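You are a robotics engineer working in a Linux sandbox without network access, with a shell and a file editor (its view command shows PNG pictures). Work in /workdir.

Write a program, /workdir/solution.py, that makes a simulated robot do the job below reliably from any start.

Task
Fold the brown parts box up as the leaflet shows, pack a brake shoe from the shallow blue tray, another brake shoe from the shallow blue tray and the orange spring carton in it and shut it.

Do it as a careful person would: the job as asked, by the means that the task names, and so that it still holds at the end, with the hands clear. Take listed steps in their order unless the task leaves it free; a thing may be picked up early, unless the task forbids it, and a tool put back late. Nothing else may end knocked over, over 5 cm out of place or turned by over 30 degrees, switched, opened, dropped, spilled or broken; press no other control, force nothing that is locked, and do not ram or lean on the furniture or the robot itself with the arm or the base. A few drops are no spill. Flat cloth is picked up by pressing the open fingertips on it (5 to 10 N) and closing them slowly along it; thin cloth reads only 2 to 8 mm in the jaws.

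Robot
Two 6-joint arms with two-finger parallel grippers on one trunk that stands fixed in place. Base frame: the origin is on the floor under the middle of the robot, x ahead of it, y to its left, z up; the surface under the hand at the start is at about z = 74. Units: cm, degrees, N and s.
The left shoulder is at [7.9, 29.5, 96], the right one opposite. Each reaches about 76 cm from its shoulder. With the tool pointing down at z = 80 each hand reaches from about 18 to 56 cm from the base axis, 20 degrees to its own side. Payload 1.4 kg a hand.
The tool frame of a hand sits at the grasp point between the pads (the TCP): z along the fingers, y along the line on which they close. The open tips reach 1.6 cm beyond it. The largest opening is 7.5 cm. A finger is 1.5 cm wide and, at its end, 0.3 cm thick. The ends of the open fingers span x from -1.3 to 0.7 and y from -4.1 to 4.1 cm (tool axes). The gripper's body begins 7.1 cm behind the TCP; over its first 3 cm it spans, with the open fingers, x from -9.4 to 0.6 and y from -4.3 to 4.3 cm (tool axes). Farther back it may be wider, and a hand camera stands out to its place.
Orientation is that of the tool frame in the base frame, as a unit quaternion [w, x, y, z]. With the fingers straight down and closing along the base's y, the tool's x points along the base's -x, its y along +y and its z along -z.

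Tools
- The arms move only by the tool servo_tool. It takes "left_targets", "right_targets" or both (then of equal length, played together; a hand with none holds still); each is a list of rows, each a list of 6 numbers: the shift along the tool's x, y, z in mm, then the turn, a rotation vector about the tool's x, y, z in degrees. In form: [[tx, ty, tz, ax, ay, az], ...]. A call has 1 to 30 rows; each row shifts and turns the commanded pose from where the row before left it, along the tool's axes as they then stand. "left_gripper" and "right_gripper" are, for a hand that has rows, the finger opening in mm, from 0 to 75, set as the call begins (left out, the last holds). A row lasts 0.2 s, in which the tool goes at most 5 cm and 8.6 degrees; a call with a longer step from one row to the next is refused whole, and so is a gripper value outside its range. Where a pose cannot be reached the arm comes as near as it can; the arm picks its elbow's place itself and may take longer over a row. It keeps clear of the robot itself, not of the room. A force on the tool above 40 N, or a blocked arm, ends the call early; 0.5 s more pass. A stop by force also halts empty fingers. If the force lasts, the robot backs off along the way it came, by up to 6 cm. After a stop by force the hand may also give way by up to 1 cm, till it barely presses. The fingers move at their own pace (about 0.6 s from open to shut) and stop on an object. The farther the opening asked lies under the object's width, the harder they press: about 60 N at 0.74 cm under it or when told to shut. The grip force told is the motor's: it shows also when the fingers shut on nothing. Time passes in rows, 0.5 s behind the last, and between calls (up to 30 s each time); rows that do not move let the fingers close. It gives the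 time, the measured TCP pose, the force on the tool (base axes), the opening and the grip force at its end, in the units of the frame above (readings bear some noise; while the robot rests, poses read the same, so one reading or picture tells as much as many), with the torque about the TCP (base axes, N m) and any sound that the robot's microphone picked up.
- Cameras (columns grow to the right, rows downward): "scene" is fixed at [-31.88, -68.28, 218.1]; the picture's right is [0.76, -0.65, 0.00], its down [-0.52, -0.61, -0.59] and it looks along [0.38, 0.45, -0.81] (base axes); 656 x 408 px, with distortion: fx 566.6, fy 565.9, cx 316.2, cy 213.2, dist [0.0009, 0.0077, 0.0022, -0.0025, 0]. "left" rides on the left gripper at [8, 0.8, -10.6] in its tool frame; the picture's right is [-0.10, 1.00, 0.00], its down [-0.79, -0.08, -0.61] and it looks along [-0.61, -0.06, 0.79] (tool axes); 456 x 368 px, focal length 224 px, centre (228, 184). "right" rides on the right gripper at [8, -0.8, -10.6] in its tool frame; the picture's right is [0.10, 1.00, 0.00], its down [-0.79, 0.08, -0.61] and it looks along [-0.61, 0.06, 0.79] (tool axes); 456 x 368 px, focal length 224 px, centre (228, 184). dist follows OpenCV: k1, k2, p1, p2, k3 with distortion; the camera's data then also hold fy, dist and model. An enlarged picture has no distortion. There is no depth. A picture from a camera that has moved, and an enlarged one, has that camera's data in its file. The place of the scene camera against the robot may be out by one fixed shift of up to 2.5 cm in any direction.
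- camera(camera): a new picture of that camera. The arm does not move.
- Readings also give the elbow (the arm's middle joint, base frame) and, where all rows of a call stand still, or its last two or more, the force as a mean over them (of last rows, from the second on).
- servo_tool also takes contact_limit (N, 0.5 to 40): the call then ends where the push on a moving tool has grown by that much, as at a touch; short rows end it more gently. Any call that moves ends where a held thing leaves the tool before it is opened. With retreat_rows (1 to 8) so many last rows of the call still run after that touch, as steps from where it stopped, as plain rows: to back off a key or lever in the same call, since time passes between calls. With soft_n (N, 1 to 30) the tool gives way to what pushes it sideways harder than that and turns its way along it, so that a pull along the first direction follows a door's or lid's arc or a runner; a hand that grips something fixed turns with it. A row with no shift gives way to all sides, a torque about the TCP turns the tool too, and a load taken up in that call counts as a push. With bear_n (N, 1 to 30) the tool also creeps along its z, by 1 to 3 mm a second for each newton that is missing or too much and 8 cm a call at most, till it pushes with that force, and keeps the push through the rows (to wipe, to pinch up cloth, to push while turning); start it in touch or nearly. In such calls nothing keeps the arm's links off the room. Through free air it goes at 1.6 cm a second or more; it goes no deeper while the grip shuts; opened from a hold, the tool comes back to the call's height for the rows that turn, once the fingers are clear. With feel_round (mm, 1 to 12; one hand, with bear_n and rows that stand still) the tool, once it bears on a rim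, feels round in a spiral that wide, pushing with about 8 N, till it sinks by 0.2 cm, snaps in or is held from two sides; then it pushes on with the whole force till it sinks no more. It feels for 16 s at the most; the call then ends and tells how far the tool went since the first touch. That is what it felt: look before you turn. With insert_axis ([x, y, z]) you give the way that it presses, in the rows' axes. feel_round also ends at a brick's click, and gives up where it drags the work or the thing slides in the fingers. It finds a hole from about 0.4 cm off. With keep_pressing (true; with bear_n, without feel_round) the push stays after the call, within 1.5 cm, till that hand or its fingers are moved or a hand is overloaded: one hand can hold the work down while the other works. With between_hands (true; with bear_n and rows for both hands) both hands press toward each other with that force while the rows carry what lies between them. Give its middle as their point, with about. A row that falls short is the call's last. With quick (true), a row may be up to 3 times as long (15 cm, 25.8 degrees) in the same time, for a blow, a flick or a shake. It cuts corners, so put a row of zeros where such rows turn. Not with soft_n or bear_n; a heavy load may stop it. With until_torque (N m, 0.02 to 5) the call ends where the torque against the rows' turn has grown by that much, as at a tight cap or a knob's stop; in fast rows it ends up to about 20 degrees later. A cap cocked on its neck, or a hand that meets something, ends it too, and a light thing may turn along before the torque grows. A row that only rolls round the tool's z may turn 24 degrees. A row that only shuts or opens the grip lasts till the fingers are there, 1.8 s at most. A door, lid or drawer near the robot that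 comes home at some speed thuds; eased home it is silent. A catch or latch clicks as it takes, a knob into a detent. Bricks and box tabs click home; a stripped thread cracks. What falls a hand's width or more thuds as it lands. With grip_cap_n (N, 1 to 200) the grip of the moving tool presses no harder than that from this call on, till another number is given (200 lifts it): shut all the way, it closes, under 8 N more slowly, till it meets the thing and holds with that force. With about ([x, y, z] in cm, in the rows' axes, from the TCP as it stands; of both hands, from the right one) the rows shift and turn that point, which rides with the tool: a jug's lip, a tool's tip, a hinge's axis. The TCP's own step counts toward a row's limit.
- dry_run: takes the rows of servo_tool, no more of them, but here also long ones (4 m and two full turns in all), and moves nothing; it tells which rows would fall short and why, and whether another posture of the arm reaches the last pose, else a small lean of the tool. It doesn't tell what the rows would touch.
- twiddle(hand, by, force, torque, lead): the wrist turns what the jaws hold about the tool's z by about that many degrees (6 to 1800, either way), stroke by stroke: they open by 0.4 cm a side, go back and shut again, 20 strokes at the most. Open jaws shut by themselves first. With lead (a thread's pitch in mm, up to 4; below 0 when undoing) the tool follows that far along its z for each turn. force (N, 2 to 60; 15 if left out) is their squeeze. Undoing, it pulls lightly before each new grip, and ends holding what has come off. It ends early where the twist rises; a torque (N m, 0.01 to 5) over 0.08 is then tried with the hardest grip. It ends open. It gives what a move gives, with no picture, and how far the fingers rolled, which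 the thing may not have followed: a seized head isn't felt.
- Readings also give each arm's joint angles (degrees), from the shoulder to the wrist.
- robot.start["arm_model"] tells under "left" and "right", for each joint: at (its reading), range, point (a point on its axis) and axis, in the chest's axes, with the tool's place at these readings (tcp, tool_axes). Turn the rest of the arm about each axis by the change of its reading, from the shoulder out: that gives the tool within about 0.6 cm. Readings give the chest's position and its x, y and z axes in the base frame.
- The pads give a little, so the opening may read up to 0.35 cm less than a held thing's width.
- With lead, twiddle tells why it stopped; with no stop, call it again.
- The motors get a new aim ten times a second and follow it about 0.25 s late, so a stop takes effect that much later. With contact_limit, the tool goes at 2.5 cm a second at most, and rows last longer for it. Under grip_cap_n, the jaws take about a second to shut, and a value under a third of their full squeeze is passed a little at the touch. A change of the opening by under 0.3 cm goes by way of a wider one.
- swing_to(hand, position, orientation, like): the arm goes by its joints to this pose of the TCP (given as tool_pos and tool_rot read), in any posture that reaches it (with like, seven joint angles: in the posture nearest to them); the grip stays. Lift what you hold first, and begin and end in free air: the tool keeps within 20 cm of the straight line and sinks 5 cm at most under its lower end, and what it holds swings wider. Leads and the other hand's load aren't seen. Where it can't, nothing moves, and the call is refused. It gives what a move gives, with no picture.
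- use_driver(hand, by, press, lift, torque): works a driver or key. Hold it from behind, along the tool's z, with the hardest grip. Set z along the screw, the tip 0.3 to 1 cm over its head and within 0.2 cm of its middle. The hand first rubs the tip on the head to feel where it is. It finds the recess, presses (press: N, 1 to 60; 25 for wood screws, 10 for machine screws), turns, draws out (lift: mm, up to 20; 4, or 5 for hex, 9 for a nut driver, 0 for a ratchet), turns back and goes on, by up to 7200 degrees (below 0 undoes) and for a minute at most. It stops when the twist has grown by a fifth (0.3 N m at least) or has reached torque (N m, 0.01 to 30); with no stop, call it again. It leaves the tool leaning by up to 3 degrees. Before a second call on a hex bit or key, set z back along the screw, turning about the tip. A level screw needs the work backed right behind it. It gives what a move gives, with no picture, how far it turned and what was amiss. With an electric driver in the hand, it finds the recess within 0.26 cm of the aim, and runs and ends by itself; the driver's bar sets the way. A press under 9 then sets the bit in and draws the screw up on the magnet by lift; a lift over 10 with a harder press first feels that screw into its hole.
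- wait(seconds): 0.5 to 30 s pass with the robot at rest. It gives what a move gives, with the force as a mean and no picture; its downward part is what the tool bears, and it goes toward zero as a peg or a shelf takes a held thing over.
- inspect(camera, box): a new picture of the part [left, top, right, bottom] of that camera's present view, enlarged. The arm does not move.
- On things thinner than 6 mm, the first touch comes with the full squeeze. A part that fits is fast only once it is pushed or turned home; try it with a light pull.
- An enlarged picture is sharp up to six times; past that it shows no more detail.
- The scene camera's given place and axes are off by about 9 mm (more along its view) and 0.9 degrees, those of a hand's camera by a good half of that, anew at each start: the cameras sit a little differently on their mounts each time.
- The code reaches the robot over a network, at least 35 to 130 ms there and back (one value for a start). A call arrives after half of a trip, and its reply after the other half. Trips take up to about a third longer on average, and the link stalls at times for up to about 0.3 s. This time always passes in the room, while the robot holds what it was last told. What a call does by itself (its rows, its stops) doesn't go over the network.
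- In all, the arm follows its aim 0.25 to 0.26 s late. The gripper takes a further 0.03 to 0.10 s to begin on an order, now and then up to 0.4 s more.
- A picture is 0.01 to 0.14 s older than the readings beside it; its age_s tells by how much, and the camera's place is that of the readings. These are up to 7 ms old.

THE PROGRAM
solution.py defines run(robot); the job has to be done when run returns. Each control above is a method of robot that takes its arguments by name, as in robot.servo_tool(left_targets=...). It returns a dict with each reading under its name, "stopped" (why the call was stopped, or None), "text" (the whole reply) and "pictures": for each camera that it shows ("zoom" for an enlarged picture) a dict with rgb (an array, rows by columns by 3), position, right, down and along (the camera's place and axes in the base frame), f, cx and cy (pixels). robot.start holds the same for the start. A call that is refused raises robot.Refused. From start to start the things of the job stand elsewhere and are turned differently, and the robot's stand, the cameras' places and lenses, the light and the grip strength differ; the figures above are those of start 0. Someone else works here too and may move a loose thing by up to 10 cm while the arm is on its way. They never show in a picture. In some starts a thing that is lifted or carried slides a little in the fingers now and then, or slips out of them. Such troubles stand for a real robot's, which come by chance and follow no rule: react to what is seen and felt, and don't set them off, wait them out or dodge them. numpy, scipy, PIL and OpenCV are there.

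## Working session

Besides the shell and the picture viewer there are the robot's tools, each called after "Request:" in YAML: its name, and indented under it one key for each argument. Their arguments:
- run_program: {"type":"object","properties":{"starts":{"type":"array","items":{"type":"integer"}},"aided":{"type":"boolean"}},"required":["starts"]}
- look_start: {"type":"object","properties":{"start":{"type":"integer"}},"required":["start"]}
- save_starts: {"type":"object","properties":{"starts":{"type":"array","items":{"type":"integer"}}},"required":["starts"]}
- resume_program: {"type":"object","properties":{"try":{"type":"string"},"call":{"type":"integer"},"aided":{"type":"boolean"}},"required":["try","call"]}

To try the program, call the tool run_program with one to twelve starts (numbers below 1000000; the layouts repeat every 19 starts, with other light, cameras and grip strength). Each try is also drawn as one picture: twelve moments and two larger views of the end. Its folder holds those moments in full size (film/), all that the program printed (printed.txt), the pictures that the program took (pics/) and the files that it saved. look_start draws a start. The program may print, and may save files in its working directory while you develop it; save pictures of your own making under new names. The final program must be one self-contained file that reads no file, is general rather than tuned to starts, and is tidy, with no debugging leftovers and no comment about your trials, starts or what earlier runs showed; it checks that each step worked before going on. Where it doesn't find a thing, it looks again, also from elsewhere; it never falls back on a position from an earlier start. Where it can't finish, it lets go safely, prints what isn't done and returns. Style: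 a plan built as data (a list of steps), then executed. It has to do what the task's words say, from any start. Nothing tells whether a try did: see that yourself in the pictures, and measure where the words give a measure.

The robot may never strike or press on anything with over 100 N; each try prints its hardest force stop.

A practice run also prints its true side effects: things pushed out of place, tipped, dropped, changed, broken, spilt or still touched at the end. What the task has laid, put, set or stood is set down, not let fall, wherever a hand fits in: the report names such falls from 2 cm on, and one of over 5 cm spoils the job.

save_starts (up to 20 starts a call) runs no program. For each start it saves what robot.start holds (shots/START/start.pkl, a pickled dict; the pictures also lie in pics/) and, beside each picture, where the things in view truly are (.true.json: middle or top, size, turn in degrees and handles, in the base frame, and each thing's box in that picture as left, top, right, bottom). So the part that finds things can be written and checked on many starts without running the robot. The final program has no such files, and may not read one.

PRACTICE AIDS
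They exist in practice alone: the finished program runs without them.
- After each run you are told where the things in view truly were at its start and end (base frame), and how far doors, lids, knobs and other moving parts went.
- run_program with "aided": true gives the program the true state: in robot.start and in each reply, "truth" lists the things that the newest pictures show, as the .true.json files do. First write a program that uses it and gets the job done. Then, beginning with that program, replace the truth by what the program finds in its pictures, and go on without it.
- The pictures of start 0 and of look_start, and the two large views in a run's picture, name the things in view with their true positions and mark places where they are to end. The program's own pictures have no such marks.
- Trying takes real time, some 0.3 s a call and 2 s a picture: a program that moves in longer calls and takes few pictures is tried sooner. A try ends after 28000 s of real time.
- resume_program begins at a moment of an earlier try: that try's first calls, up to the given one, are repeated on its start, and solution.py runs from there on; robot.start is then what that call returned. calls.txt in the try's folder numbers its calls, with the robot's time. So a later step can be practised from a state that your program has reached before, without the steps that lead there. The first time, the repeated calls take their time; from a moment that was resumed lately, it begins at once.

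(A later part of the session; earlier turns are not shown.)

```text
truly, parts that move: brown parts box front wall turns from 90 (shut) to 0 (open) degrees: -0 at the start, -2.2 to 90.6 on the way, 89.5 at the end; brown parts box wall top turns from 90 (shut) to 0 (open) degrees: -0 at the start, -0.6 to 87 on the way, 86.2 at the end; brown parts box right front ear turns from 90 (shut) to 0 (open) degrees: -0 at the start, -47.1 to 147.4 on the way, 89.6 at the end; brown parts box inner wall turns from 90 (shut) to 0 (open) degrees: -0 at the start, -0 to 123.6 on the way, 93 at the end; brown parts box right side turns from 90 (shut) to 0 (open) degrees: 0 at the start, 0 to 152.8 on the way, 89.6 at the end; brown parts box left side turns from 90 (shut) to 0 (open) degrees: 0 at the start, -0.2 to 150 on the way, 89.6 at the end; brown parts box back wall turns from 90 (shut) to 0 (open) degrees: -0 at the start, -0.5 to 90.5 on the way, 88 at the end; brown parts box right back ear turns from 90 (shut) to 0 (open) degrees: 0 at the start, -47.5 to 148.2 on the way, 89.5 at the end
The box is folded, packed and shut.

start 147: the program ran to its end; ended at 1168 s after 573 calls; force stops 0; side effects: none; picture: runs/104_start147/film.png
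truly, at the start (base frame, cm): brown parts box middle [25.9, 13.6, 74.1], turned -1.0 degrees; brake shoe middle [33.3, -22.2, 75.4], turned -84.0 degrees; brown parts box inside top [25.9, 13.8, 74.3], turned -1.0 degrees; brake shoe middle [42.7, -20.5, 75.4], turned -77.0 degrees; orange spring carton middle [24.0, -23.9, 75.4], turned -84.0 degrees; shallow blue tray middle [33.4, -22.2, 74.5], turned -80.0 degrees; brown parts box inner wall middle [25.7, -3.9, 74.1], turned to -0.0 degrees (shut 90.0, open 0.0); brown parts box front wall middle [25.8, 1.9, 74.1], turned to -0.0 degrees (shut 90.0, open 0.0); brown parts box wall top middle [25.7, -1.0, 74.1], turned to -0.0 degrees (shut 90.0, open 0.0); brown parts box right side middle [38.1, 13.4, 74.1], turned to 0.0 degrees (shut 90.0, open 0.0); brown parts box left side middle [13.7, 13.8, 74.1], turned to -0.0 degrees (shut 90.0, open 0.0); brown parts box right front ear middle [38.0, 1.7, 74.1], turned to -0.0 degrees (shut 90.0, open 0.0); brown parts box back wall middle [26.1, 25.3, 74.1], turned to -0.0 degrees (shut 90.0, open 0.0); brown parts box left front ear middle [13.6, 2.0, 74.1], turned to -0.0 degrees (shut 90.0, open 0.0); brown parts box right back ear middle [38.3, 25.1, 74.1], turned to 0.0 degrees (shut 90.0, open 0.0); brown parts box left back ear middle [13.9, 25.4, 74.1], turned to 0.0 degrees (shut 90.0, open 0.0)
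truly, at the end (base frame, cm): brown parts box middle [35.1, 13.5, 74.1], turned -5.0 degrees; brown parts box inside top [35.1, 13.6, 74.3], turned -5.0 degrees; brown parts box back wall middle [36.0, 22.7, 76.7], turned to 87.6 degrees (shut 90.0, open 0.0); brown parts box lid middle [35.2, 14.2, 78.9], turned to 94.5 degrees (shut 90.0, open 0.0); shallow blue tray middle [33.3, -22.2, 74.5], turned -80.0 degrees; brown parts box wall top middle [34.3, 4.6, 79.3], turned to 80.8 degrees (shut 90.0, open 0.0); brown parts box left side middle [25.5, 14.3, 76.7], turned to 89.6 degrees (shut 90.0, open 0.0); brown parts box right side middle [44.7, 12.6, 76.7], turned to 89.6 degrees (shut 90.0, open 0.0); brown parts box front wall middle [34.3, 4.3, 76.7], turned to 89.5 degrees (shut 90.0, open 0.0); brown parts box inner wall middle [34.4, 5.0, 76.8], turned to 98.3 degrees (shut 90.0, open 0.0); brown parts box left front ear middle [27.6, 5.3, 76.7], turned to 89.6 degrees (shut 90.0, open 0.0); box leaflet middle [67.9, 7.1, 87.3], turned -79.0 degrees
truly, parts that move: brown parts box inner wall turns from 90 (shut) to 0 (open) degrees: -0 at the start, -0 to 124.6 on the way, 98.3 at the end; brown parts box front wall turns from 90 (shut) to 0 (open) degrees: -0 at the start, -0.8 to 90.6 on the way, 89.5 at the end; brown parts box wall top turns from 90 (shut) to 0 (open) degrees: -0 at the start, -0.4 to 81.5 on the way, 80.8 at the end; brown parts box right side turns from 90 (shut) to 0 (open) degrees: 0 at the start, 0 to 153.1 on the way, 89.6 at the end; brown parts box left side turns from 90 (shut) to 0 (open) degrees: -0 at the start, -0 to 150.2 on the way, 89.6 at the end; brown parts box right front ear turns from 90 (shut) to 0 (open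) degrees: -0 at the start, -47.9 to 147.9 on the way, 89.6 at the end; brown parts box back wall turns from 90 (shut) to 0 (open) degrees: -0 at the start, -1.4 to 90.5 on the way, 87.6 at the end; brown parts box left front ear turns from 90 (shut) to 0 (open) degrees: -0 at the start, -36.6 to 133.9 on the way, 89.6 at the end
The box is folded, packed and shut.

start 148: the program ran to its end; ended at 1166 s after 587 calls; force stops 0; side effects: none; picture: runs/104_start148/film.png
truly, at the start (base frame, cm): brown parts box middle [28.7, 26.6, 74.1], turned 19.0 degrees; brake shoe middle [30.4, -14.8, 75.4], turned -178.0 degrees; brown parts box inside top [28.6, 26.8, 74.3], turned 19.0 degrees; brake shoe middle [31.4, -24.2, 75.4], turned -171.0 degrees; orange spring carton middle [29.4, -5.4, 75.4], turned -178.0 degrees; brown parts box front wall middle [32.5, 15.5, 74.1], turned to -0.0 degrees (shut 90.0, open 0.0); brown parts box wall top middle [33.5, 12.8, 74.1], turned to -0.0 degrees (shut 90.0, open 0.0); shallow blue tray middle [30.4, -14.8, 74.5], turned -174.0 degrees; brown parts box inner wall middle [34.4, 10.1, 74.1], turned to 0.0 degrees (shut 90.0, open 0.0); brown parts box right side middle [40.2, 30.6, 74.1], turned to 0.0 degrees (shut 90.0, open 0.0); brown parts box right front ear middle [44.0, 19.5, 74.1], turned to -0.0 degrees (shut 90.0, open 0.0); brown parts box left side middle [17.1, 22.6, 74.1], turned to 0.0 degrees (shut 90.0, open 0.0); brown parts box left front ear middle [21.0, 11.5, 74.1], turned to -0.0 degrees (shut 90.0, open 0.0); brown parts box back wall middle [24.8, 37.7, 74.1], turned to -0.0 degrees (shut 90.0, open 0.0); brown parts box right back ear middle [36.4, 41.7, 74.1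], turned to 0.0 degrees (shut 90.0, open 0.0); box leaflet middle [65.4, 17.6, 87.3], turned -79.0 degrees
truly, at the end (base frame, cm): brown parts box middle [33.3, 14.6, 74.1], turned -2.0 degrees; brown parts box inside top [33.3, 14.7, 74.3], turned -2.0 degrees; brown parts box back wall middle [33.7, 23.8, 76.7], turned to 87.7 degrees (shut 90.0, open 0.0); brown parts box lid middle [33.3, 15.3, 78.9], turned to 94.5 degrees (shut 90.0, open 0.0); shallow blue tray middle [30.9, -16.3, 74.5], turned -176.0 degrees; brown parts box right side middle [43.0, 14.2, 76.7], turned to 89.6 degrees (shut 90.0, open 0.0); brown parts box left side middle [23.6, 15.0, 76.7], turned to 89.6 degrees (shut 90.0, open 0.0); brown parts box wall top middle [32.9, 5.7, 79.3], turned to 86.1 degrees (shut 90.0, open 0.0); brown parts box front wall middle [32.9, 5.4, 76.7], turned to 89.5 degrees (shut 90.0, open 0.0); brown parts box inner wall middle [32.9, 6.1, 76.8], turned to 93.1 degrees (shut 90.0, open 0.0); brown parts box left front ear middle [26.2, 6.0, 76.7], turned to 89.6 degrees (shut 90.0, open 0.0); brown parts box right front ear middle [39.7, 5.5, 76.7], turned to 89.6 degrees (shut 90.0, open 0.0); box leaflet middle [65.4, 17.6, 87.3], turned -79.0 degrees; green t-shirt middle [30.5, -48.3, 79.3], its own corners (two of the hem, then the upper outer ends) [[37.1, -47.4, 74.6], [35.9, -44.8, 74.5], [39.2, -48.5, 74.5], [32.7, -37.7, 79.8]], the middle of its top edge [27.3, -44.6, 84.7], 11% lying open; large white tub middle [43.5, -49.0, 78.2], turned -90.0 degrees
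truly, parts that move: brown parts box front wall turns from 90 (shut) to 0 (open) degrees: -0 at the start, -1 to 90.6 on the way, 89.5 at the end; brown parts box wall top turns from 90 (shut) to 0 (open) degrees: -0 at the start, -0.7 to 86.9 on the way, 86.1 at the end; brown parts box inner wall turns from 90 (shut) to 0 (open) degrees: 0 at the start, 0 to 125.5 on the way, 93.1 at the end; brown parts box right side turns from 90 (shut) to 0 (open) degrees: 0 at the start, 0 to 152.7 on the way, 89.6 at the end; brown parts box right front ear turns from 90 (shut) to 0 (open) degrees: -0 at the start, -46.7 to 147.6 on the way, 89.6 at the end; brown parts box left side turns from 90 (shut) to 0 (open) degrees: 0 at the start, -0.1 to 149.2 on the way, 89.6 at the end; brown parts box left front ear turns from 90 (shut) to 0 (open) degrees: -0 at the start, -32.8 to 131.7 on the way, 89.6 at the end; brown parts box back wall turns from 90 (shut) to 0 (open) degrees: -0 at the start, -1 to 90.5 on the way, 87.7 at the end
The box is folded, packed and shut.

start 149: the program ran to its end; ended at 1220 s after 610 calls; force stops 0; side effects: none; picture: runs/104_start149/film.png
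truly, at the start (base frame, cm): brown parts box middle [34.6, 24.8, 74.1], turned -34.0 degrees; brake shoe middle [50.9, -12.8, 75.4], turned -82.0 degrees; brown parts box inside top [34.7, 25.0, 74.3], turned -34.0 degrees; brake shoe middle [41.5, -13.7, 75.4], turned -89.0 degrees; orange spring carton middle [32.0, -14.5, 75.4], turned -89.0 degrees; shallow blue tray middle [41.5, -13.7, 74.5], turned -85.0 degrees; brown parts box right side middle [44.8, 18.1, 74.1], turned to 0.0 degrees (shut 90.0, open 0.0); brown parts box front wall middle [28.1, 15.1, 74.1], turned to -0.0 degrees (shut 90.0, open 0.0); brown parts box back wall middle [41.1, 34.6, 74.1], turned to -0.0 degrees (shut 90.0, open 0.0); brown parts box left side middle [24.4, 31.6, 74.1], turned to 0.0 degrees (shut 90.0, open 0.0); brown parts box wall top middle [26.5, 12.7, 74.1], turned to -0.0 degrees (shut 90.0, open 0.0); brown parts box right front ear middle [38.3, 8.3, 74.1], turned to -0.0 degrees (shut 90.0, open 0.0); brown parts box right back ear middle [51.2, 27.8, 74.1], turned to 0.0 degrees (shut 90.0, open 0.0); brown parts box inner wall middle [25.0, 10.3, 74.1], turned to -0.0 degrees (shut 90.0, open 0.0); brown parts box left front ear middle [18.0, 21.8, 74.1], turned to -0.0 degrees (shut 90.0, open 0.0); brown parts box left back ear middle [30.9, 41.3, 74.1], turned to 0.0 degrees (shut 90.0, open 0.0)
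truly, at the end (base frame, cm): brown parts box middle [35.3, 13.8, 74.1], turned -3.0 degrees; brown parts box inside top [35.3, 14.0, 74.3], turned -3.0 degrees; brown parts box back wall middle [35.8, 23.1, 76.7], turned to 87.7 degrees (shut 90.0, open 0.0); brown parts box lid middle [35.3, 14.5, 78.9], turned to 94.5 degrees (shut 90.0, open 0.0); shallow blue tray middle [41.5, -13.7, 74.5], turned -85.0 degrees; brown parts box left lid wing middle [26.1, 14.7, 76.9], turned to 89.3 degrees (shut 90.0, open 0.0); brown parts box left side middle [25.6, 14.3, 76.7], turned to 89.6 degrees (shut 90.0, open 0.0); brown parts box right side middle [45.0, 13.3, 76.7], turned to 89.6 degrees (shut 90.0, open 0.0); brown parts box wall top middle [34.8, 5.0, 79.3], turned to 82.7 degrees (shut 90.0, open 0.0); brown parts box front wall middle [34.8, 4.6, 76.7], turned to 89.5 degrees (shut 90.0, open 0.0); brown parts box inner wall middle [34.9, 5.3, 76.8], turned to 96.4 degrees (shut 90.0, open 0.0); brown parts box left front ear middle [28.1, 5.3, 76.7], turned to 89.6 degrees (shut 90.0, open 0.0); brown parts box right front ear middle [41.6, 4.6, 76.7], turned to 89.6 degrees (shut 90.0, open 0.0); green t-shirt middle [35.6, -48.3, 79.3], its own corners (two of the hem, then the upper outer ends) [[42.1, -47.4, 74.6], [40.9, -44.8, 74.5], [44.2, -48.4, 74.5], [37.7, -37.6, 79.8]], the middle of its top edge [32.3, -44.6, 84.7], 11% lying open; box leaflet middle [72.9, 22.6, 87.3], turned -89.0 degrees; large white tub middle [48.5, -49.0, 78.2], turned -90.0 degrees
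truly, parts that move: brown parts box right side turns from 90 (shut) to 0 (open) degrees: 0 at the start, 0 to 153.3 on the way, 89.6 at the end; brown parts box front wall turns from 90 (shut) to 0 (open) degrees: -0 at the start, -0.6 to 90.6 on the way, 89.5 at the end; brown parts box back wall turns from 90 (shut) to 0 (open) degrees: -0 at the start, -1.9 to 90.5 on the way, 87.7 at the end; brown parts box left side turns from 90 (shut) to 0 (open) degrees: 0 at the start, 0 to 150.3 on the way, 89.6 at the end; brown parts box wall top turns from 90 (shut) to 0 (open) degrees: -0 at the start, -0.7 to 83.6 on the way, 82.7 at the end; brown parts box right front ear turns from 90 (shut) to 0 (open) degrees: -0 at the start, -48.9 to 147.3 on the way, 89.6 at the end; brown parts box right back ear turns from 90 (shut) to 0 (open) degrees: 0 at the start, -49.3 to 148.2 on the way, 89.5 at the end; brown parts box inner wall turns from 90 (shut) to 0 (open) degrees: -0 at the start, -0.1 to 125.4 on the way, 96.4 at the end
The box is folded, packed and shut.

start 150: the program ran to its end; ended at 1302 s after 680 calls; force stops 0; side effects: none; picture: runs/104_start150/film.png
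truly, at the start (base frame, cm): brown parts box middle [38.0, 22.6, 74.1], turned 8.0 degrees; brake shoe middle [48.4, -15.6, 75.4], turned -87.0 degrees; brown parts box inside top [37.9, 22.8, 74.3], turned 8.0 degrees; brake shoe middle [38.9, -15.7, 75.4], turned -94.0 degrees; orange spring carton middle [29.5, -15.8, 75.4], turned -94.0 degrees; brown parts box front wall middle [39.6, 11.0, 74.1], turned to -0.0 degrees (shut 90.0, open 0.0); brown parts box left side middle [25.9, 21.0, 74.1], turned to 0.0 degrees (shut 90.0, open 0.0); brown parts box wall top middle [40.0, 8.2, 74.1], turned to -0.0 degrees (shut 90.0, open 0.0); brown parts box left front ear middle [27.5, 9.3, 74.1], turned to -0.0 degrees (shut 90.0, open 0.0); brown parts box inner wall middle [40.4, 5.3, 74.1], turned to -0.0 degrees (shut 90.0, open 0.0); shallow blue tray middle [38.9, -15.7, 74.5], turned -90.0 degrees; brown parts box right side middle [50.1, 24.3, 74.1], turned to 0.0 degrees (shut 90.0, open 0.0); brown parts box back wall middle [36.3, 34.2, 74.1], turned to -0.0 degrees (shut 90.0, open 0.0); brown parts box right front ear middle [51.7, 12.7, 74.1], turned to -0.0 degrees (shut 90.0, open 0.0); brown parts box left back ear middle [24.3, 32.5, 74.1], turned to 0.0 degrees (shut 90.0, open 0.0); brown parts box right back ear middle [48.4, 35.9, 74.1], turned to 0.0 degrees (shut 90.0, open 0.0)
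truly, at the end (base frame, cm): brown parts box middle [34.9, 13.8, 74.1], turned -4.0 degrees; brown parts box inside top [34.9, 14.0, 74.3], turned -4.0 degrees; brown parts box back wall middle [35.5, 23.1, 76.7], turned to 87.7 degrees (shut 90.0, open 0.0); brown parts box lid middle [35.0, 14.5, 78.9], turned to 94.5 degrees (shut 90.0, open 0.0); shallow blue tray middle [38.9, -15.7, 74.5], turned -90.0 degrees; brown parts box left lid wing middle [25.7, 14.9, 76.9], turned to 89.4 degrees (shut 90.0, open 0.0); brown parts box right side middle [44.6, 13.2, 76.7], turned to 89.6 degrees (shut 90.0, open 0.0); brown parts box left side middle [25.3, 14.4, 76.7], turned to 89.6 degrees (shut 90.0, open 0.0); brown parts box wall top middle [34.4, 5.0, 79.3], turned to 79.8 degrees (shut 90.0, open 0.0); brown parts box front wall middle [34.3, 4.7, 76.7], turned to 89.5 degrees (shut 90.0, open 0.0); brown parts box inner wall middle [34.4, 5.4, 76.9], turned to 99.3 degrees (shut 90.0, open 0.0); brown parts box left front ear middle [27.6, 5.4, 76.7], turned to 89.6 degrees (shut 90.0, open 0.0); box leaflet middle [67.2, 18.3, 87.3], turned -82.0 degrees; green t-shirt middle [35.5, -48.3, 79.3], its own corners (two of the hem, then the upper outer ends) [[42.1, -47.4, 74.6], [40.9, -44.8, 74.5], [44.2, -48.5, 74.5], [37.7, -37.7, 79.8]], the middle of its top edge [32.3, -44.6, 84.7], 11% lying open; large white tub middle [48.5, -49.0, 78.2], turned -90.0 degrees
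truly, parts that move: brown parts box front wall turns from 90 (shut) to 0 (open) degrees: -0 at the start, -2.1 to 90.6 on the way, 89.5 at the end; brown parts box left side turns from 90 (shut) to 0 (open) degrees: 0 at the start, 0 to 150 on the way, 89.6 at the end; brown parts box wall top turns from 90 (shut) to 0 (open) degrees: -0 at the start, -0.5 to 80.9 on the way, 79.8 at the end; brown parts box left front ear turns from 90 (shut) to 0 (open) degrees: -0 at the start, -35.8 to 134.8 on the way, 89.6 at the end; brown parts box inner wall turns from 90 (shut) to 0 (open) degrees: -0 at the start, -0.1 to 124.5 on the way, 99.3 at the end; brown parts box right side turns from 90 (shut) to 0 (open) degrees: 0 at the start, 0 to 152.9 on the way, 89.6 at the end; brown parts box back wall turns from 90 (shut) to 0 (open) degrees: -0 at the start, -0.4 to 90.5 on the way, 87.7 at the end; brown parts box right front ear turns from 90 (shut) to 0 (open) degrees: -0 at the start, -47.3 to 147.8 on the way, 89.6 at the end
The box is folded, packed and shut.

start 151: the program ran to its end; ended at 1164 s after 590 calls; force stops 1, the hardest at 40 N; side effects: none; picture: runs/104_start151/film.png
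truly, at the start (base frame, cm): brown parts box middle [40.8, 26.2, 74.1], turned 1.0 degrees; brake shoe middle [54.9, -7.6, 75.4], turned 88.0 degrees; brown parts box inside top [40.8, 26.4, 74.3], turned 1.0 degrees; brake shoe middle [45.4, -7.9, 75.4], turned 95.0 degrees; orange spring carton middle [64.3, -7.3, 75.4], turned 88.0 degrees; green t-shirt middle [40.5, -43.3, 79.3], its own corners (two of the hem, then the upper outer ends) [[47.1, -42.4, 74.6], [45.9, -39.8, 74.5], [49.2, -43.5, 74.5], [42.7, -32.7, 79.8]], the middle of its top edge [37.3, -39.6, 84.7], 11% lying open; brown parts box left side middle [28.6, 25.9, 74.1], turned to 0.0 degrees (shut 90.0, open 0.0); large white tub middle [53.5, -44.0, 78.2], turned -90.0 degrees; brown parts box left front ear middle [28.9, 14.2, 74.1], turned to -0.0 degrees (shut 90.0, open 0.0); brown parts box left back ear middle [28.3, 37.6, 74.1], turned to 0.0 degrees (shut 90.0, open 0.0); brown parts box front wall middle [41.1, 14.5, 74.1], turned to -0.0 degrees (shut 90.0, open 0.0); brown parts box wall top middle [41.2, 11.6, 74.1], turned to -0.0 degrees (shut 90.0, open 0.0); brown parts box back wall middle [40.5, 38.0, 74.1], turned to -0.0 degrees (shut 90.0, open 0.0); brown parts box inner wall middle [41.3, 8.8, 74.1], turned to -0.0 degrees (shut 90.0, open 0.0); red t-shirt middle [64.3, -43.4, 79.3], its own corners (two of the hem, then the upper outer ends) [[63.4, -36.9, 74.6], [60.8, -38.1, 74.5], [64.5, -34.8, 74.5], [53.7, -41.3, 79.8]], the middle of its top edge [60.6, -46.7, 84.7], 11% lying open; brown parts box right side middle [53.0, 26.5, 74.1], turned to 0.0 degrees (shut 90.0, open 0.0)
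truly, at the end (base frame, cm): brown parts box middle [32.7, 14.3, 74.1], turned -3.0 degrees; brown parts box inside top [32.7, 14.5, 74.3], turned -3.0 degrees; brown parts box back wall middle [33.2, 23.5, 76.7], turned to 87.6 degrees (shut 90.0, open 0.0); brown parts box lid middle [32.8, 15.0, 78.9], turned to 94.5 degrees (shut 90.0, open 0.0); brown parts box left lid wing middle [23.6, 15.2, 76.9], turned to 89.5 degrees (shut 90.0, open 0.0); brown parts box right side middle [42.4, 13.8, 76.7], turned to 89.6 degrees (shut 90.0, open 0.0); brown parts box left side middle [23.1, 14.8, 76.7], turned to 89.6 degrees (shut 90.0, open 0.0); brown parts box wall top middle [32.3, 5.4, 79.3], turned to 87.3 degrees (shut 90.0, open 0.0); brown parts box front wall middle [32.3, 5.1, 76.7], turned to 89.4 degrees (shut 90.0, open 0.0); brown parts box inner wall middle [32.3, 5.8, 76.8], turned to 91.9 degrees (shut 90.0, open 0.0); brown parts box left front ear middle [25.6, 5.8, 76.7], turned to 89.6 degrees (shut 90.0, open 0.0); brown parts box right front ear middle [39.0, 5.1, 76.7], turned to 89.6 degrees (shut 90.0, open 0.0); shallow blue tray middle [54.9, -7.6, 74.5], turned 92.0 degrees; green t-shirt middle [40.5, -43.3, 79.3], its own corners (two of the hem, then the upper outer ends) [[47.1, -42.4, 74.6], [45.9, -39.8, 74.5], [49.2, -43.5, 74.5], [42.7, -32.7, 79.8]], the middle of its top edge [37.3, -39.6, 84.7], 11% lying open; box leaflet middle [72.6, 30.6, 87.3], turned -83.0 degrees; large white tub middle [53.5, -44.0, 78.2], turned -90.0 degrees
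truly, parts that move: brown parts box left side turns from 90 (shut) to 0 (open) degrees: 0 at the start, 0 to 150.4 on the way, 89.6 at the end; brown parts box left front ear turns from 90 (shut) to 0 (open) degrees: -0 at the start, -37.4 to 133.6 on the way, 89.6 at the end; brown parts box left back ear turns from 90 (shut) to 0 (open) degrees: 0 at the start, -37.9 to 147.3 on the way, 89.6 at the end; brown parts box front wall turns from 90 (shut) to 0 (open) degrees: -0 at the start, -4 to 90.6 on the way, 89.4 at the end; brown parts box wall top turns from 90 (shut) to 0 (open) degrees: -0 at the start, -0.6 to 88.6 on the way, 87.3 at the end; brown parts box back wall turns from 90 (shut) to 0 (open) degrees: -0 at the start, -1.7 to 90.5 on the way, 87.6 at the end; brown parts box inner wall turns from 90 (shut) to 0 (open) degrees: -0 at the start, -0 to 124.7 on the way, 91.9 at the end; brown parts box right side turns from 90 (shut) to 0 (open) degrees: 0 at the start, 0 to 153.1 on the way, 89.6 at the end
fold up the left wing: the left arm was halted: stopped in row 3 (left hand): the force on the tool passed its limit at 40 N (the readings are from after the stop); the commanded pose is now the measured one
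The box is folded, packed and shut.

start 152: the program ran to its end; ended at 1239 s after 600 calls; force stops 0; side effects: none; picture: runs/104_start152/film.png
truly, at the start (base frame, cm): brown parts box middle [37.0, 21.1, 74.1], turned 15.0 degrees; brake shoe middle [42.2, -13.0, 75.4], turned -86.0 degrees; brown parts box inside top [37.0, 21.2, 74.3], turned 15.0 degrees; brake shoe middle [32.7, -13.1, 75.4], turned -93.0 degrees; orange spring carton middle [23.2, -13.2, 75.4], turned -93.0 degrees; shallow blue tray middle [32.7, -13.1, 74.5], turned -89.0 degrees; brown parts box front wall middle [40.0, 9.7, 74.1], turned to -0.0 degrees (shut 90.0, open 0.0); brown parts box left side middle [25.2, 18.0, 74.1], turned to 0.0 degrees (shut 90.0, open 0.0); brown parts box wall top middle [40.7, 6.9, 74.1], turned to -0.0 degrees (shut 90.0, open 0.0); brown parts box left front ear middle [28.2, 6.6, 74.1], turned to -0.0 degrees (shut 90.0, open 0.0); brown parts box inner wall middle [41.4, 4.2, 74.1], turned to -0.0 degrees (shut 90.0, open 0.0); brown parts box right side middle [48.9, 24.1, 74.1], turned to 0.0 degrees (shut 90.0, open 0.0); brown parts box back wall middle [34.1, 32.4, 74.1], turned to -0.0 degrees (shut 90.0, open 0.0); brown parts box right front ear middle [51.8, 12.8, 74.1], turned to -0.0 degrees (shut 90.0, open 0.0); brown parts box left back ear middle [22.3, 29.3, 74.1], turned to 0.0 degrees (shut 90.0, open 0.0); brown parts box right back ear middle [45.9, 35.4, 74.1], turned to 0.0 degrees (shut 90.0, open 0.0)
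truly, at the end (base frame, cm): brown parts box middle [35.5, 13.6, 74.1], turned -3.0 degrees; brown parts box inside top [35.5, 13.8, 74.3], turned -3.0 degrees; brown parts box back wall middle [36.0, 22.8, 76.7], turned to 87.6 degrees (shut 90.0, open 0.0); brown parts box lid middle [35.5, 14.3, 78.9], turned to 94.5 degrees (shut 90.0, open 0.0); shallow blue tray middle [32.7, -13.1, 74.5], turned -89.0 degrees; brown parts box left lid wing middle [26.3, 14.5, 76.9], turned to 89.4 degrees (shut 90.0, open 0.0); brown parts box wall top middle [35.1, 4.7, 79.3], turned to 85.9 degrees (shut 90.0, open 0.0); brown parts box left side middle [25.9, 14.1, 76.7], turned to 89.6 degrees (shut 90.0, open 0.0); brown parts box right side middle [45.2, 13.1, 76.7], turned to 89.6 degrees (shut 90.0, open 0.0); brown parts box front wall middle [35.0, 4.4, 76.7], turned to 89.5 degrees (shut 90.0, open 0.0); brown parts box inner wall middle [35.1, 5.1, 76.8], turned to 93.3 degrees (shut 90.0, open 0.0); brown parts box left front ear middle [28.3, 5.1, 76.7], turned to 89.6 degrees (shut 90.0, open 0.0); brown parts box right front ear middle [41.8, 4.4, 76.7], turned to 89.6 degrees (shut 90.0, open 0.0); box leaflet middle [64.9, 11.4, 87.3], turned -78.0 degrees; green t-shirt middle [30.6, -48.3, 79.3], its own corners (two of the hem, then the upper outer ends) [[37.1, -47.4, 74.6], [35.9, -44.8, 74.5], [39.2, -48.5, 74.5], [32.7, -37.6, 79.8]], the middle of its top edge [27.3, -44.6, 84.7], 11% lying open; large white tub middle [43.5, -49.0, 78.2], turned -90.0 degrees
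truly, parts that move: brown parts box front wall turns from 90 (shut) to 0 (open) degrees: -0 at the start, -0.6 to 90.6 on the way, 89.5 at the end; brown parts box left side turns from 90 (shut) to 0 (open) degrees: 0 at the start, 0 to 150.6 on the way, 89.6 at the end; brown parts box wall top turns from 90 (shut) to 0 (open) degrees: -0 at the start, -0.7 to 87.1 on the way, 85.9 at the end; brown parts box left front ear turns from 90 (shut) to 0 (open) degrees: -0 at the start, -38.1 to 133.4 on the way, 89.6 at the end; brown parts box inner wall turns from 90 (shut) to 0 (open) degrees: -0 at the start, -0 to 124.9 on the way, 93.3 at the end; brown parts box right side turns from 90 (shut) to 0 (open) degrees: 0 at the start, 0 to 152.8 on the way, 89.6 at the end; brown parts box back wall turns from 90 (shut) to 0 (open) degrees: -0 at the start, -1.2 to 90.5 on the way, 87.6 at the end; brown parts box right front ear turns from 90 (shut) to 0 (open) degrees: -0 at the start, -47 to 146.7 on the way, 89.6 at the end
The box is folded, packed and shut.

start 153: the program ran to its end; ended at 1283 s after 636 calls; force stops 0; side effects: none; picture: runs/104_start153/film.png
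truly, at the start (base frame, cm): brown parts box middle [30.0, 16.0, 74.1], turned -7.0 degrees; brake shoe middle [42.9, -17.6, 75.4], turned -99.0 degrees; brown parts box inside top [30.1, 16.2, 74.3], turned -7.0 degrees; brake shoe middle [33.6, -15.6, 75.4], turned -106.0 degrees; orange spring carton middle [24.4, -13.6, 75.4], turned -106.0 degrees; brown parts box front wall middle [28.6, 4.4, 74.1], turned to -0.0 degrees (shut 90.0, open 0.0); brown parts box wall top middle [28.3, 1.5, 74.1], turned to -0.0 degrees (shut 90.0, open 0.0); brown parts box right front ear middle [40.7, 2.9, 74.1], turned to -0.0 degrees (shut 90.0, open 0.0); brown parts box right side middle [42.2, 14.5, 74.1], turned to 0.0 degrees (shut 90.0, open 0.0); brown parts box inner wall middle [27.9, -1.3, 74.1], turned to -0.0 degrees (shut 90.0, open 0.0); shallow blue tray middle [33.7, -15.6, 74.5], turned -102.0 degrees; brown parts box left front ear middle [16.5, 5.9, 74.1], turned to -0.0 degrees (shut 90.0, open 0.0); brown parts box left side middle [17.9, 17.5, 74.1], turned to 0.0 degrees (shut 90.0, open 0.0); brown parts box back wall middle [31.5, 27.7, 74.1], turned to -0.0 degrees (shut 90.0, open 0.0); brown parts box right back ear middle [43.6, 26.1, 74.1], turned to 0.0 degrees (shut 90.0, open 0.0); brown parts box left back ear middle [19.4, 29.1, 74.1], turned to 0.0 degrees (shut 90.0, open 0.0)
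truly, at the end (base frame, cm): brown parts box middle [33.8, 13.7, 74.1], turned -4.0 degrees; brown parts box inside top [33.8, 13.9, 74.3], turned -4.0 degrees; brown parts box back wall middle [34.4, 23.0, 76.7], turned to 87.6 degrees (shut 90.0, open 0.0); brown parts box lid middle [33.9, 14.4, 78.9], turned to 94.5 degrees (shut 90.0, open 0.0); shallow blue tray middle [33.7, -15.6, 74.5], turned -102.0 degrees; brown parts box left lid wing middle [24.7, 14.7, 76.9], turned to 89.3 degrees (shut 90.0, open 0.0); brown parts box left side middle [24.2, 14.3, 76.7], turned to 89.6 degrees (shut 90.0, open 0.0); brown parts box right side middle [43.5, 13.1, 76.7], turned to 89.6 degrees (shut 90.0, open 0.0); brown parts box wall top middle [33.3, 4.9, 79.3], turned to 88.2 degrees (shut 90.0, open 0.0); brown parts box front wall middle [33.3, 4.6, 76.7], turned to 89.4 degrees (shut 90.0, open 0.0); brown parts box inner wall middle [33.3, 5.3, 76.8], turned to 91.0 degrees (shut 90.0, open 0.0); brown parts box left front ear middle [26.6, 5.3, 76.7], turned to 89.6 degrees (shut 90.0, open 0.0); box leaflet middle [68.5, 8.7, 87.3], turned -96.0 degrees; green t-shirt middle [30.5, -53.3, 79.3], its own corners (two of the hem, then the upper outer ends) [[37.1, -52.4, 74.6], [35.9, -49.8, 74.5], [39.2, -53.5, 74.5], [32.7, -42.7, 79.8]], the middle of its top edge [27.3, -49.6, 84.7], 11% lying open
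truly, parts that move: brown parts box front wall turns from 90 (shut) to 0 (open) degrees: -0 at the start, -1.4 to 90.6 on the way, 89.4 at the end; brown parts box wall top turns from 90 (shut) to 0 (open) degrees: -0 at the start, -0.7 to 90.1 on the way, 88.2 at the end; brown parts box right front ear turns from 90 (shut) to 0 (open) degrees: -0 at the start, -48.1 to 147.5 on the way, 89.6 at the end; brown parts box right side turns from 90 (shut) to 0 (open) degrees: 0 at the start, 0 to 153.1 on the way, 89.6 at the end; brown parts box inner wall turns from 90 (shut) to 0 (open) degrees: -0 at the start, -0 to 127.3 on the way, 91 at the end; brown parts box left front ear turns from 90 (shut) to 0 (open) degrees: -0 at the start, -38.6 to 133.6 on the way, 89.6 at the end; brown parts box left side turns from 90 (shut) to 0 (open) degrees: 0 at the start, -0.2 to 150.4 on the way, 89.6 at the end; brown parts box back wall turns from 90 (shut) to 0 (open) degrees: -0 at the start, -0.6 to 90.5 on the way, 87.6 at the end
The box is folded, packed and shut.

start 161: the program ran to its end; ended at 1201 s after 612 calls; force stops 0; side effects: none; picture: runs/104_start161/film.png
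truly, at the start (base frame, cm): brown parts box middle [33.6, 25.7, 74.1], turned 12.0 degrees; brake shoe middle [45.1, -12.4, 75.4], turned -81.0 degrees; brown parts box inside top [33.6, 25.8, 74.3], turned 12.0 degrees; brake shoe middle [35.7, -13.4, 75.4], turned -88.0 degrees; orange spring carton middle [26.3, -14.5, 75.4], turned -88.0 degrees; brown parts box front wall middle [36.1, 14.2, 74.1], turned to -0.0 degrees (shut 90.0, open 0.0); brown parts box left front ear middle [24.2, 11.6, 74.1], turned to -0.0 degrees (shut 90.0, open 0.0); brown parts box left side middle [21.7, 23.0, 74.1], turned to 0.0 degrees (shut 90.0, open 0.0); brown parts box wall top middle [36.8, 11.4, 74.1], turned to -0.0 degrees (shut 90.0, open 0.0); brown parts box inner wall middle [37.4, 8.6, 74.1], turned to -0.0 degrees (shut 90.0, open 0.0); shallow blue tray middle [35.7, -13.4, 74.5], turned -84.0 degrees; brown parts box right front ear middle [48.1, 16.8, 74.1], turned to -0.0 degrees (shut 90.0, open 0.0); brown parts box right side middle [45.5, 28.3, 74.1], turned to 0.0 degrees (shut 90.0, open 0.0); brown parts box left back ear middle [19.2, 34.4, 74.1], turned to 0.0 degrees (shut 90.0, open 0.0); brown parts box back wall middle [31.1, 37.1, 74.1], turned to -0.0 degrees (shut 90.0, open 0.0); brown parts box right back ear middle [43.0, 39.7, 74.1], turned to 0.0 degrees (shut 90.0, open 0.0)
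truly, at the end (base frame, cm): brown parts box middle [35.4, 13.9, 74.1], turned -3.0 degrees; brown parts box inside top [35.4, 14.1, 74.3], turned -3.0 degrees; brown parts box back wall middle [35.8, 23.2, 76.7], turned to 87.7 degrees (shut 90.0, open 0.0); brown parts box lid middle [35.4, 14.6, 78.9], turned to 94.5 degrees (shut 90.0, open 0.0); shallow blue tray middle [35.7, -13.4, 74.5], turned -84.0 degrees; brown parts box left lid wing middle [26.2, 14.8, 76.9], turned to 89.2 degrees (shut 90.0, open 0.0); brown parts box right side middle [45.0, 13.4, 76.7], turned to 89.6 degrees (shut 90.0, open 0.0); brown parts box left side middle [25.7, 14.4, 76.7], turned to 89.6 degrees (shut 90.0, open 0.0); brown parts box wall top middle [34.9, 5.1, 79.3], turned to 81.8 degrees (shut 90.0, open 0.0); box leaflet middle [61.8, 29.5, 87.3], turned -92.0 degrees; brown parts box front wall middle [34.9, 4.8, 76.7], turned to 89.5 degrees (shut 90.0, open 0.0); brown parts box inner wall middle [34.9, 5.5, 76.8], turned to 97.3 degrees (shut 90.0, open 0.0); brown parts box left front ear middle [28.2, 5.4, 76.7], turned to 89.6 degrees (shut 90.0, open 0.0); brown parts box right front ear middle [41.6, 4.7, 76.7], turned to 89.6 degrees (shut 90.0, open 0.0); green t-shirt middle [30.6, -48.3, 79.3], its own corners (two of the hem, then the upper outer ends) [[37.1, -47.4, 74.6], [35.9, -44.8, 74.5], [39.2, -48.5, 74.5], [32.7, -37.6, 79.8]], the middle of its top edge [27.3, -44.6, 84.7], 11% lying open; large white tub middle [43.5, -49.0, 78.2], turned -90.0 degrees
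truly, parts that move: brown parts box front wall turns from 90 (shut) to 0 (open) degrees: -0 at the start, -2.1 to 90.6 on the way, 89.5 at the end; brown parts box left front ear turns from 90 (shut) to 0 (open) degrees: -0 at the start, -34.9 to 133.8 on the way, 89.6 at the end; brown parts box left side turns from 90 (shut) to 0 (open) degrees: 0 at the start, 0 to 149.8 on the way, 89.6 at the end; brown parts box wall top turns from 90 (shut) to 0 (open) degrees: -0 at the start, -0.6 to 82.4 on the way, 81.8 at the end; brown parts box inner wall turns from 90 (shut) to 0 (open) degrees: -0 at the start, -0 to 124.2 on the way, 97.3 at the end; brown parts box right front ear turns from 90 (shut) to 0 (open) degrees: -0 at the start, -48.3 to 147.6 on the way, 89.6 at the end; brown parts box right side turns from 90 (shut) to 0 (open) degrees: 0 at the start, 0 to 153.2 on the way, 89.6 at the end; brown parts box left back ear turns from 90 (shut) to 0 (open) degrees: 0 at the start, -35.3 to 147.4 on the way, 89.7 at the end
The box is folded, packed and shut.

start 162: the program ran to its end; ended at 1106 s after 541 calls; force stops 0; side effects: none; picture: runs/104_start162/film.png
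truly, at the start (base frame, cm): brown parts box middle [30.0, 10.1, 74.1], turned 13.0 degrees; brake shoe middle [37.7, -29.0, 75.4], turned -97.0 degrees; brown parts box inside top [30.0, 10.3, 74.3], turned 13.0 degrees; brake shoe middle [47.2, -29.5, 75.4], turned -90.0 degrees; orange spring carton middle [28.2, -28.5, 75.4], turned -97.0 degrees; green t-shirt middle [30.5, -63.3, 79.3], its own corners (two of the hem, then the upper outer ends) [[37.1, -62.4, 74.6], [35.9, -59.8, 74.5], [39.2, -63.5, 74.5], [32.7, -52.7, 79.8]], the middle of its top edge [27.3, -59.6, 84.7], 11% lying open; brown parts box front wall middle [32.6, -1.4, 74.1], turned to -0.0 degrees (shut 90.0, open 0.0); brown parts box wall top middle [33.3, -4.2, 74.1], turned to -0.0 degrees (shut 90.0, open 0.0); brown parts box left front ear middle [20.7, -4.1, 74.1], turned to -0.0 degrees (shut 90.0, open 0.0); brown parts box left side middle [18.1, 7.4, 74.1], turned to 0.0 degrees (shut 90.0, open 0.0); brown parts box inner wall middle [33.9, -6.9, 74.1], turned to -0.0 degrees (shut 90.0, open 0.0); large white tub middle [43.5, -64.0, 78.2], turned -90.0 degrees; brown parts box right front ear middle [44.5, 1.3, 74.1], turned to -0.0 degrees (shut 90.0, open 0.0); brown parts box right side middle [41.9, 12.8, 74.1], turned to 0.0 degrees (shut 90.0, open 0.0); brown parts box back wall middle [27.4, 21.5, 74.1], turned to -0.0 degrees (shut 90.0, open 0.0); brown parts box right back ear middle [39.3, 24.2, 74.1], turned to 0.0 degrees (shut 90.0, open 0.0)
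truly, at the end (base frame, cm): brown parts box middle [35.8, 14.0, 74.1], turned -3.0 degrees; brown parts box inside top [35.8, 14.1, 74.3], turned -3.0 degrees; brown parts box back wall middle [36.2, 23.2, 76.7], turned to 87.8 degrees (shut 90.0, open 0.0); brown parts box lid middle [35.8, 14.7, 78.9], turned to 94.4 degrees (shut 90.0, open 0.0); brown parts box left lid wing middle [26.6, 14.9, 76.9], turned to 89.5 degrees (shut 90.0, open 0.0); brown parts box wall top middle [35.3, 5.1, 79.3], turned to 81.8 degrees (shut 90.0, open 0.0); brown parts box left side middle [26.1, 14.5, 76.7], turned to 89.6 degrees (shut 90.0, open 0.0); brown parts box right side middle [45.4, 13.5, 76.7], turned to 89.6 degrees (shut 90.0, open 0.0); brown parts box front wall middle [35.3, 4.8, 76.7], turned to 89.5 degrees (shut 90.0, open 0.0); shallow blue tray middle [37.7, -29.0, 74.5], turned -93.0 degrees; brown parts box inner wall middle [35.3, 5.5, 76.8], turned to 97.3 degrees (shut 90.0, open 0.0); brown parts box left front ear middle [28.6, 5.5, 76.7], turned to 89.6 degrees (shut 90.0, open 0.0); brown parts box lid flap middle [35.3, 6.0, 76.5], turned to 85.5 degrees (shut 90.0, open 0.0); box leaflet middle [66.5, 5.4, 87.3], turned -70.0 degrees
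truly, parts that move: brown parts box front wall turns from 90 (shut) to 0 (open) degrees: -0 at the start, -2 to 90.6 on the way, 89.5 at the end; brown parts box wall top turns from 90 (shut) to 0 (open) degrees: -0 at the start, -0.7 to 82.5 on the way, 81.8 at the end; brown parts box left front ear turns from 90 (shut) to 0 (open) degrees: -0 at the start, -36.5 to 131.9 on the way, 89.6 at the end; brown parts box left side turns from 90 (shut) to 0 (open) degrees: 0 at the start, 0 to 150.1 on the way, 89.6 at the end; brown parts box inner wall turns from 90 (shut) to 0 (open) degrees: -0 at the start, -0 to 124.6 on the way, 97.3 at the end; brown parts box right front ear turns from 90 (shut) to 0 (open) degrees: -0 at the start, -46.4 to 147.1 on the way, 89.6 at the end; brown parts box right side turns from 90 (shut) to 0 (open) degrees: 0 at the start, 0 to 152.7 on the way, 89.6 at the end; brown parts box back wall turns from 90 (shut) to 0 (open) degrees: -0 at the start, -1.2 to 90.5 on the way, 87.8 at the end
The box is folded, packed and shut.
```

```bash
cd /workdir; cp solution.py final_104.py; cat > ends.py <<'E'
import sys,glob,cv2,numpy as np
A=[];B=[]
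for d in sorted(glob.glob(f'/workdir/runs/{sys.argv[1]}_*')):
    P=sorted(glob.glob(d+'/pics/*_right.png'),key=lambda f:int(f.split('/')[-1].split('_')[0]))
    for L,f in ((A,P[-2]),(B,P[-1])): L.append(cv2.putText(cv2.imread(f)[:270,30:430].copy(),d.split('start')[1],(5,22),0,.7,(0,255,255),2))
for L,n,s in ((A,'m',1),(B,'m2',.75)): cv2.imwrite(f'/tmp/{n}.png',cv2.resize(np.vstack([np.hstack(L[i:i+4]) for i in range(0,12,4)]),None,fx=s,fy=s,interpolation=cv2.INTER_AREA))
E
python3 ends.py 104
```

```text
(no output)
```

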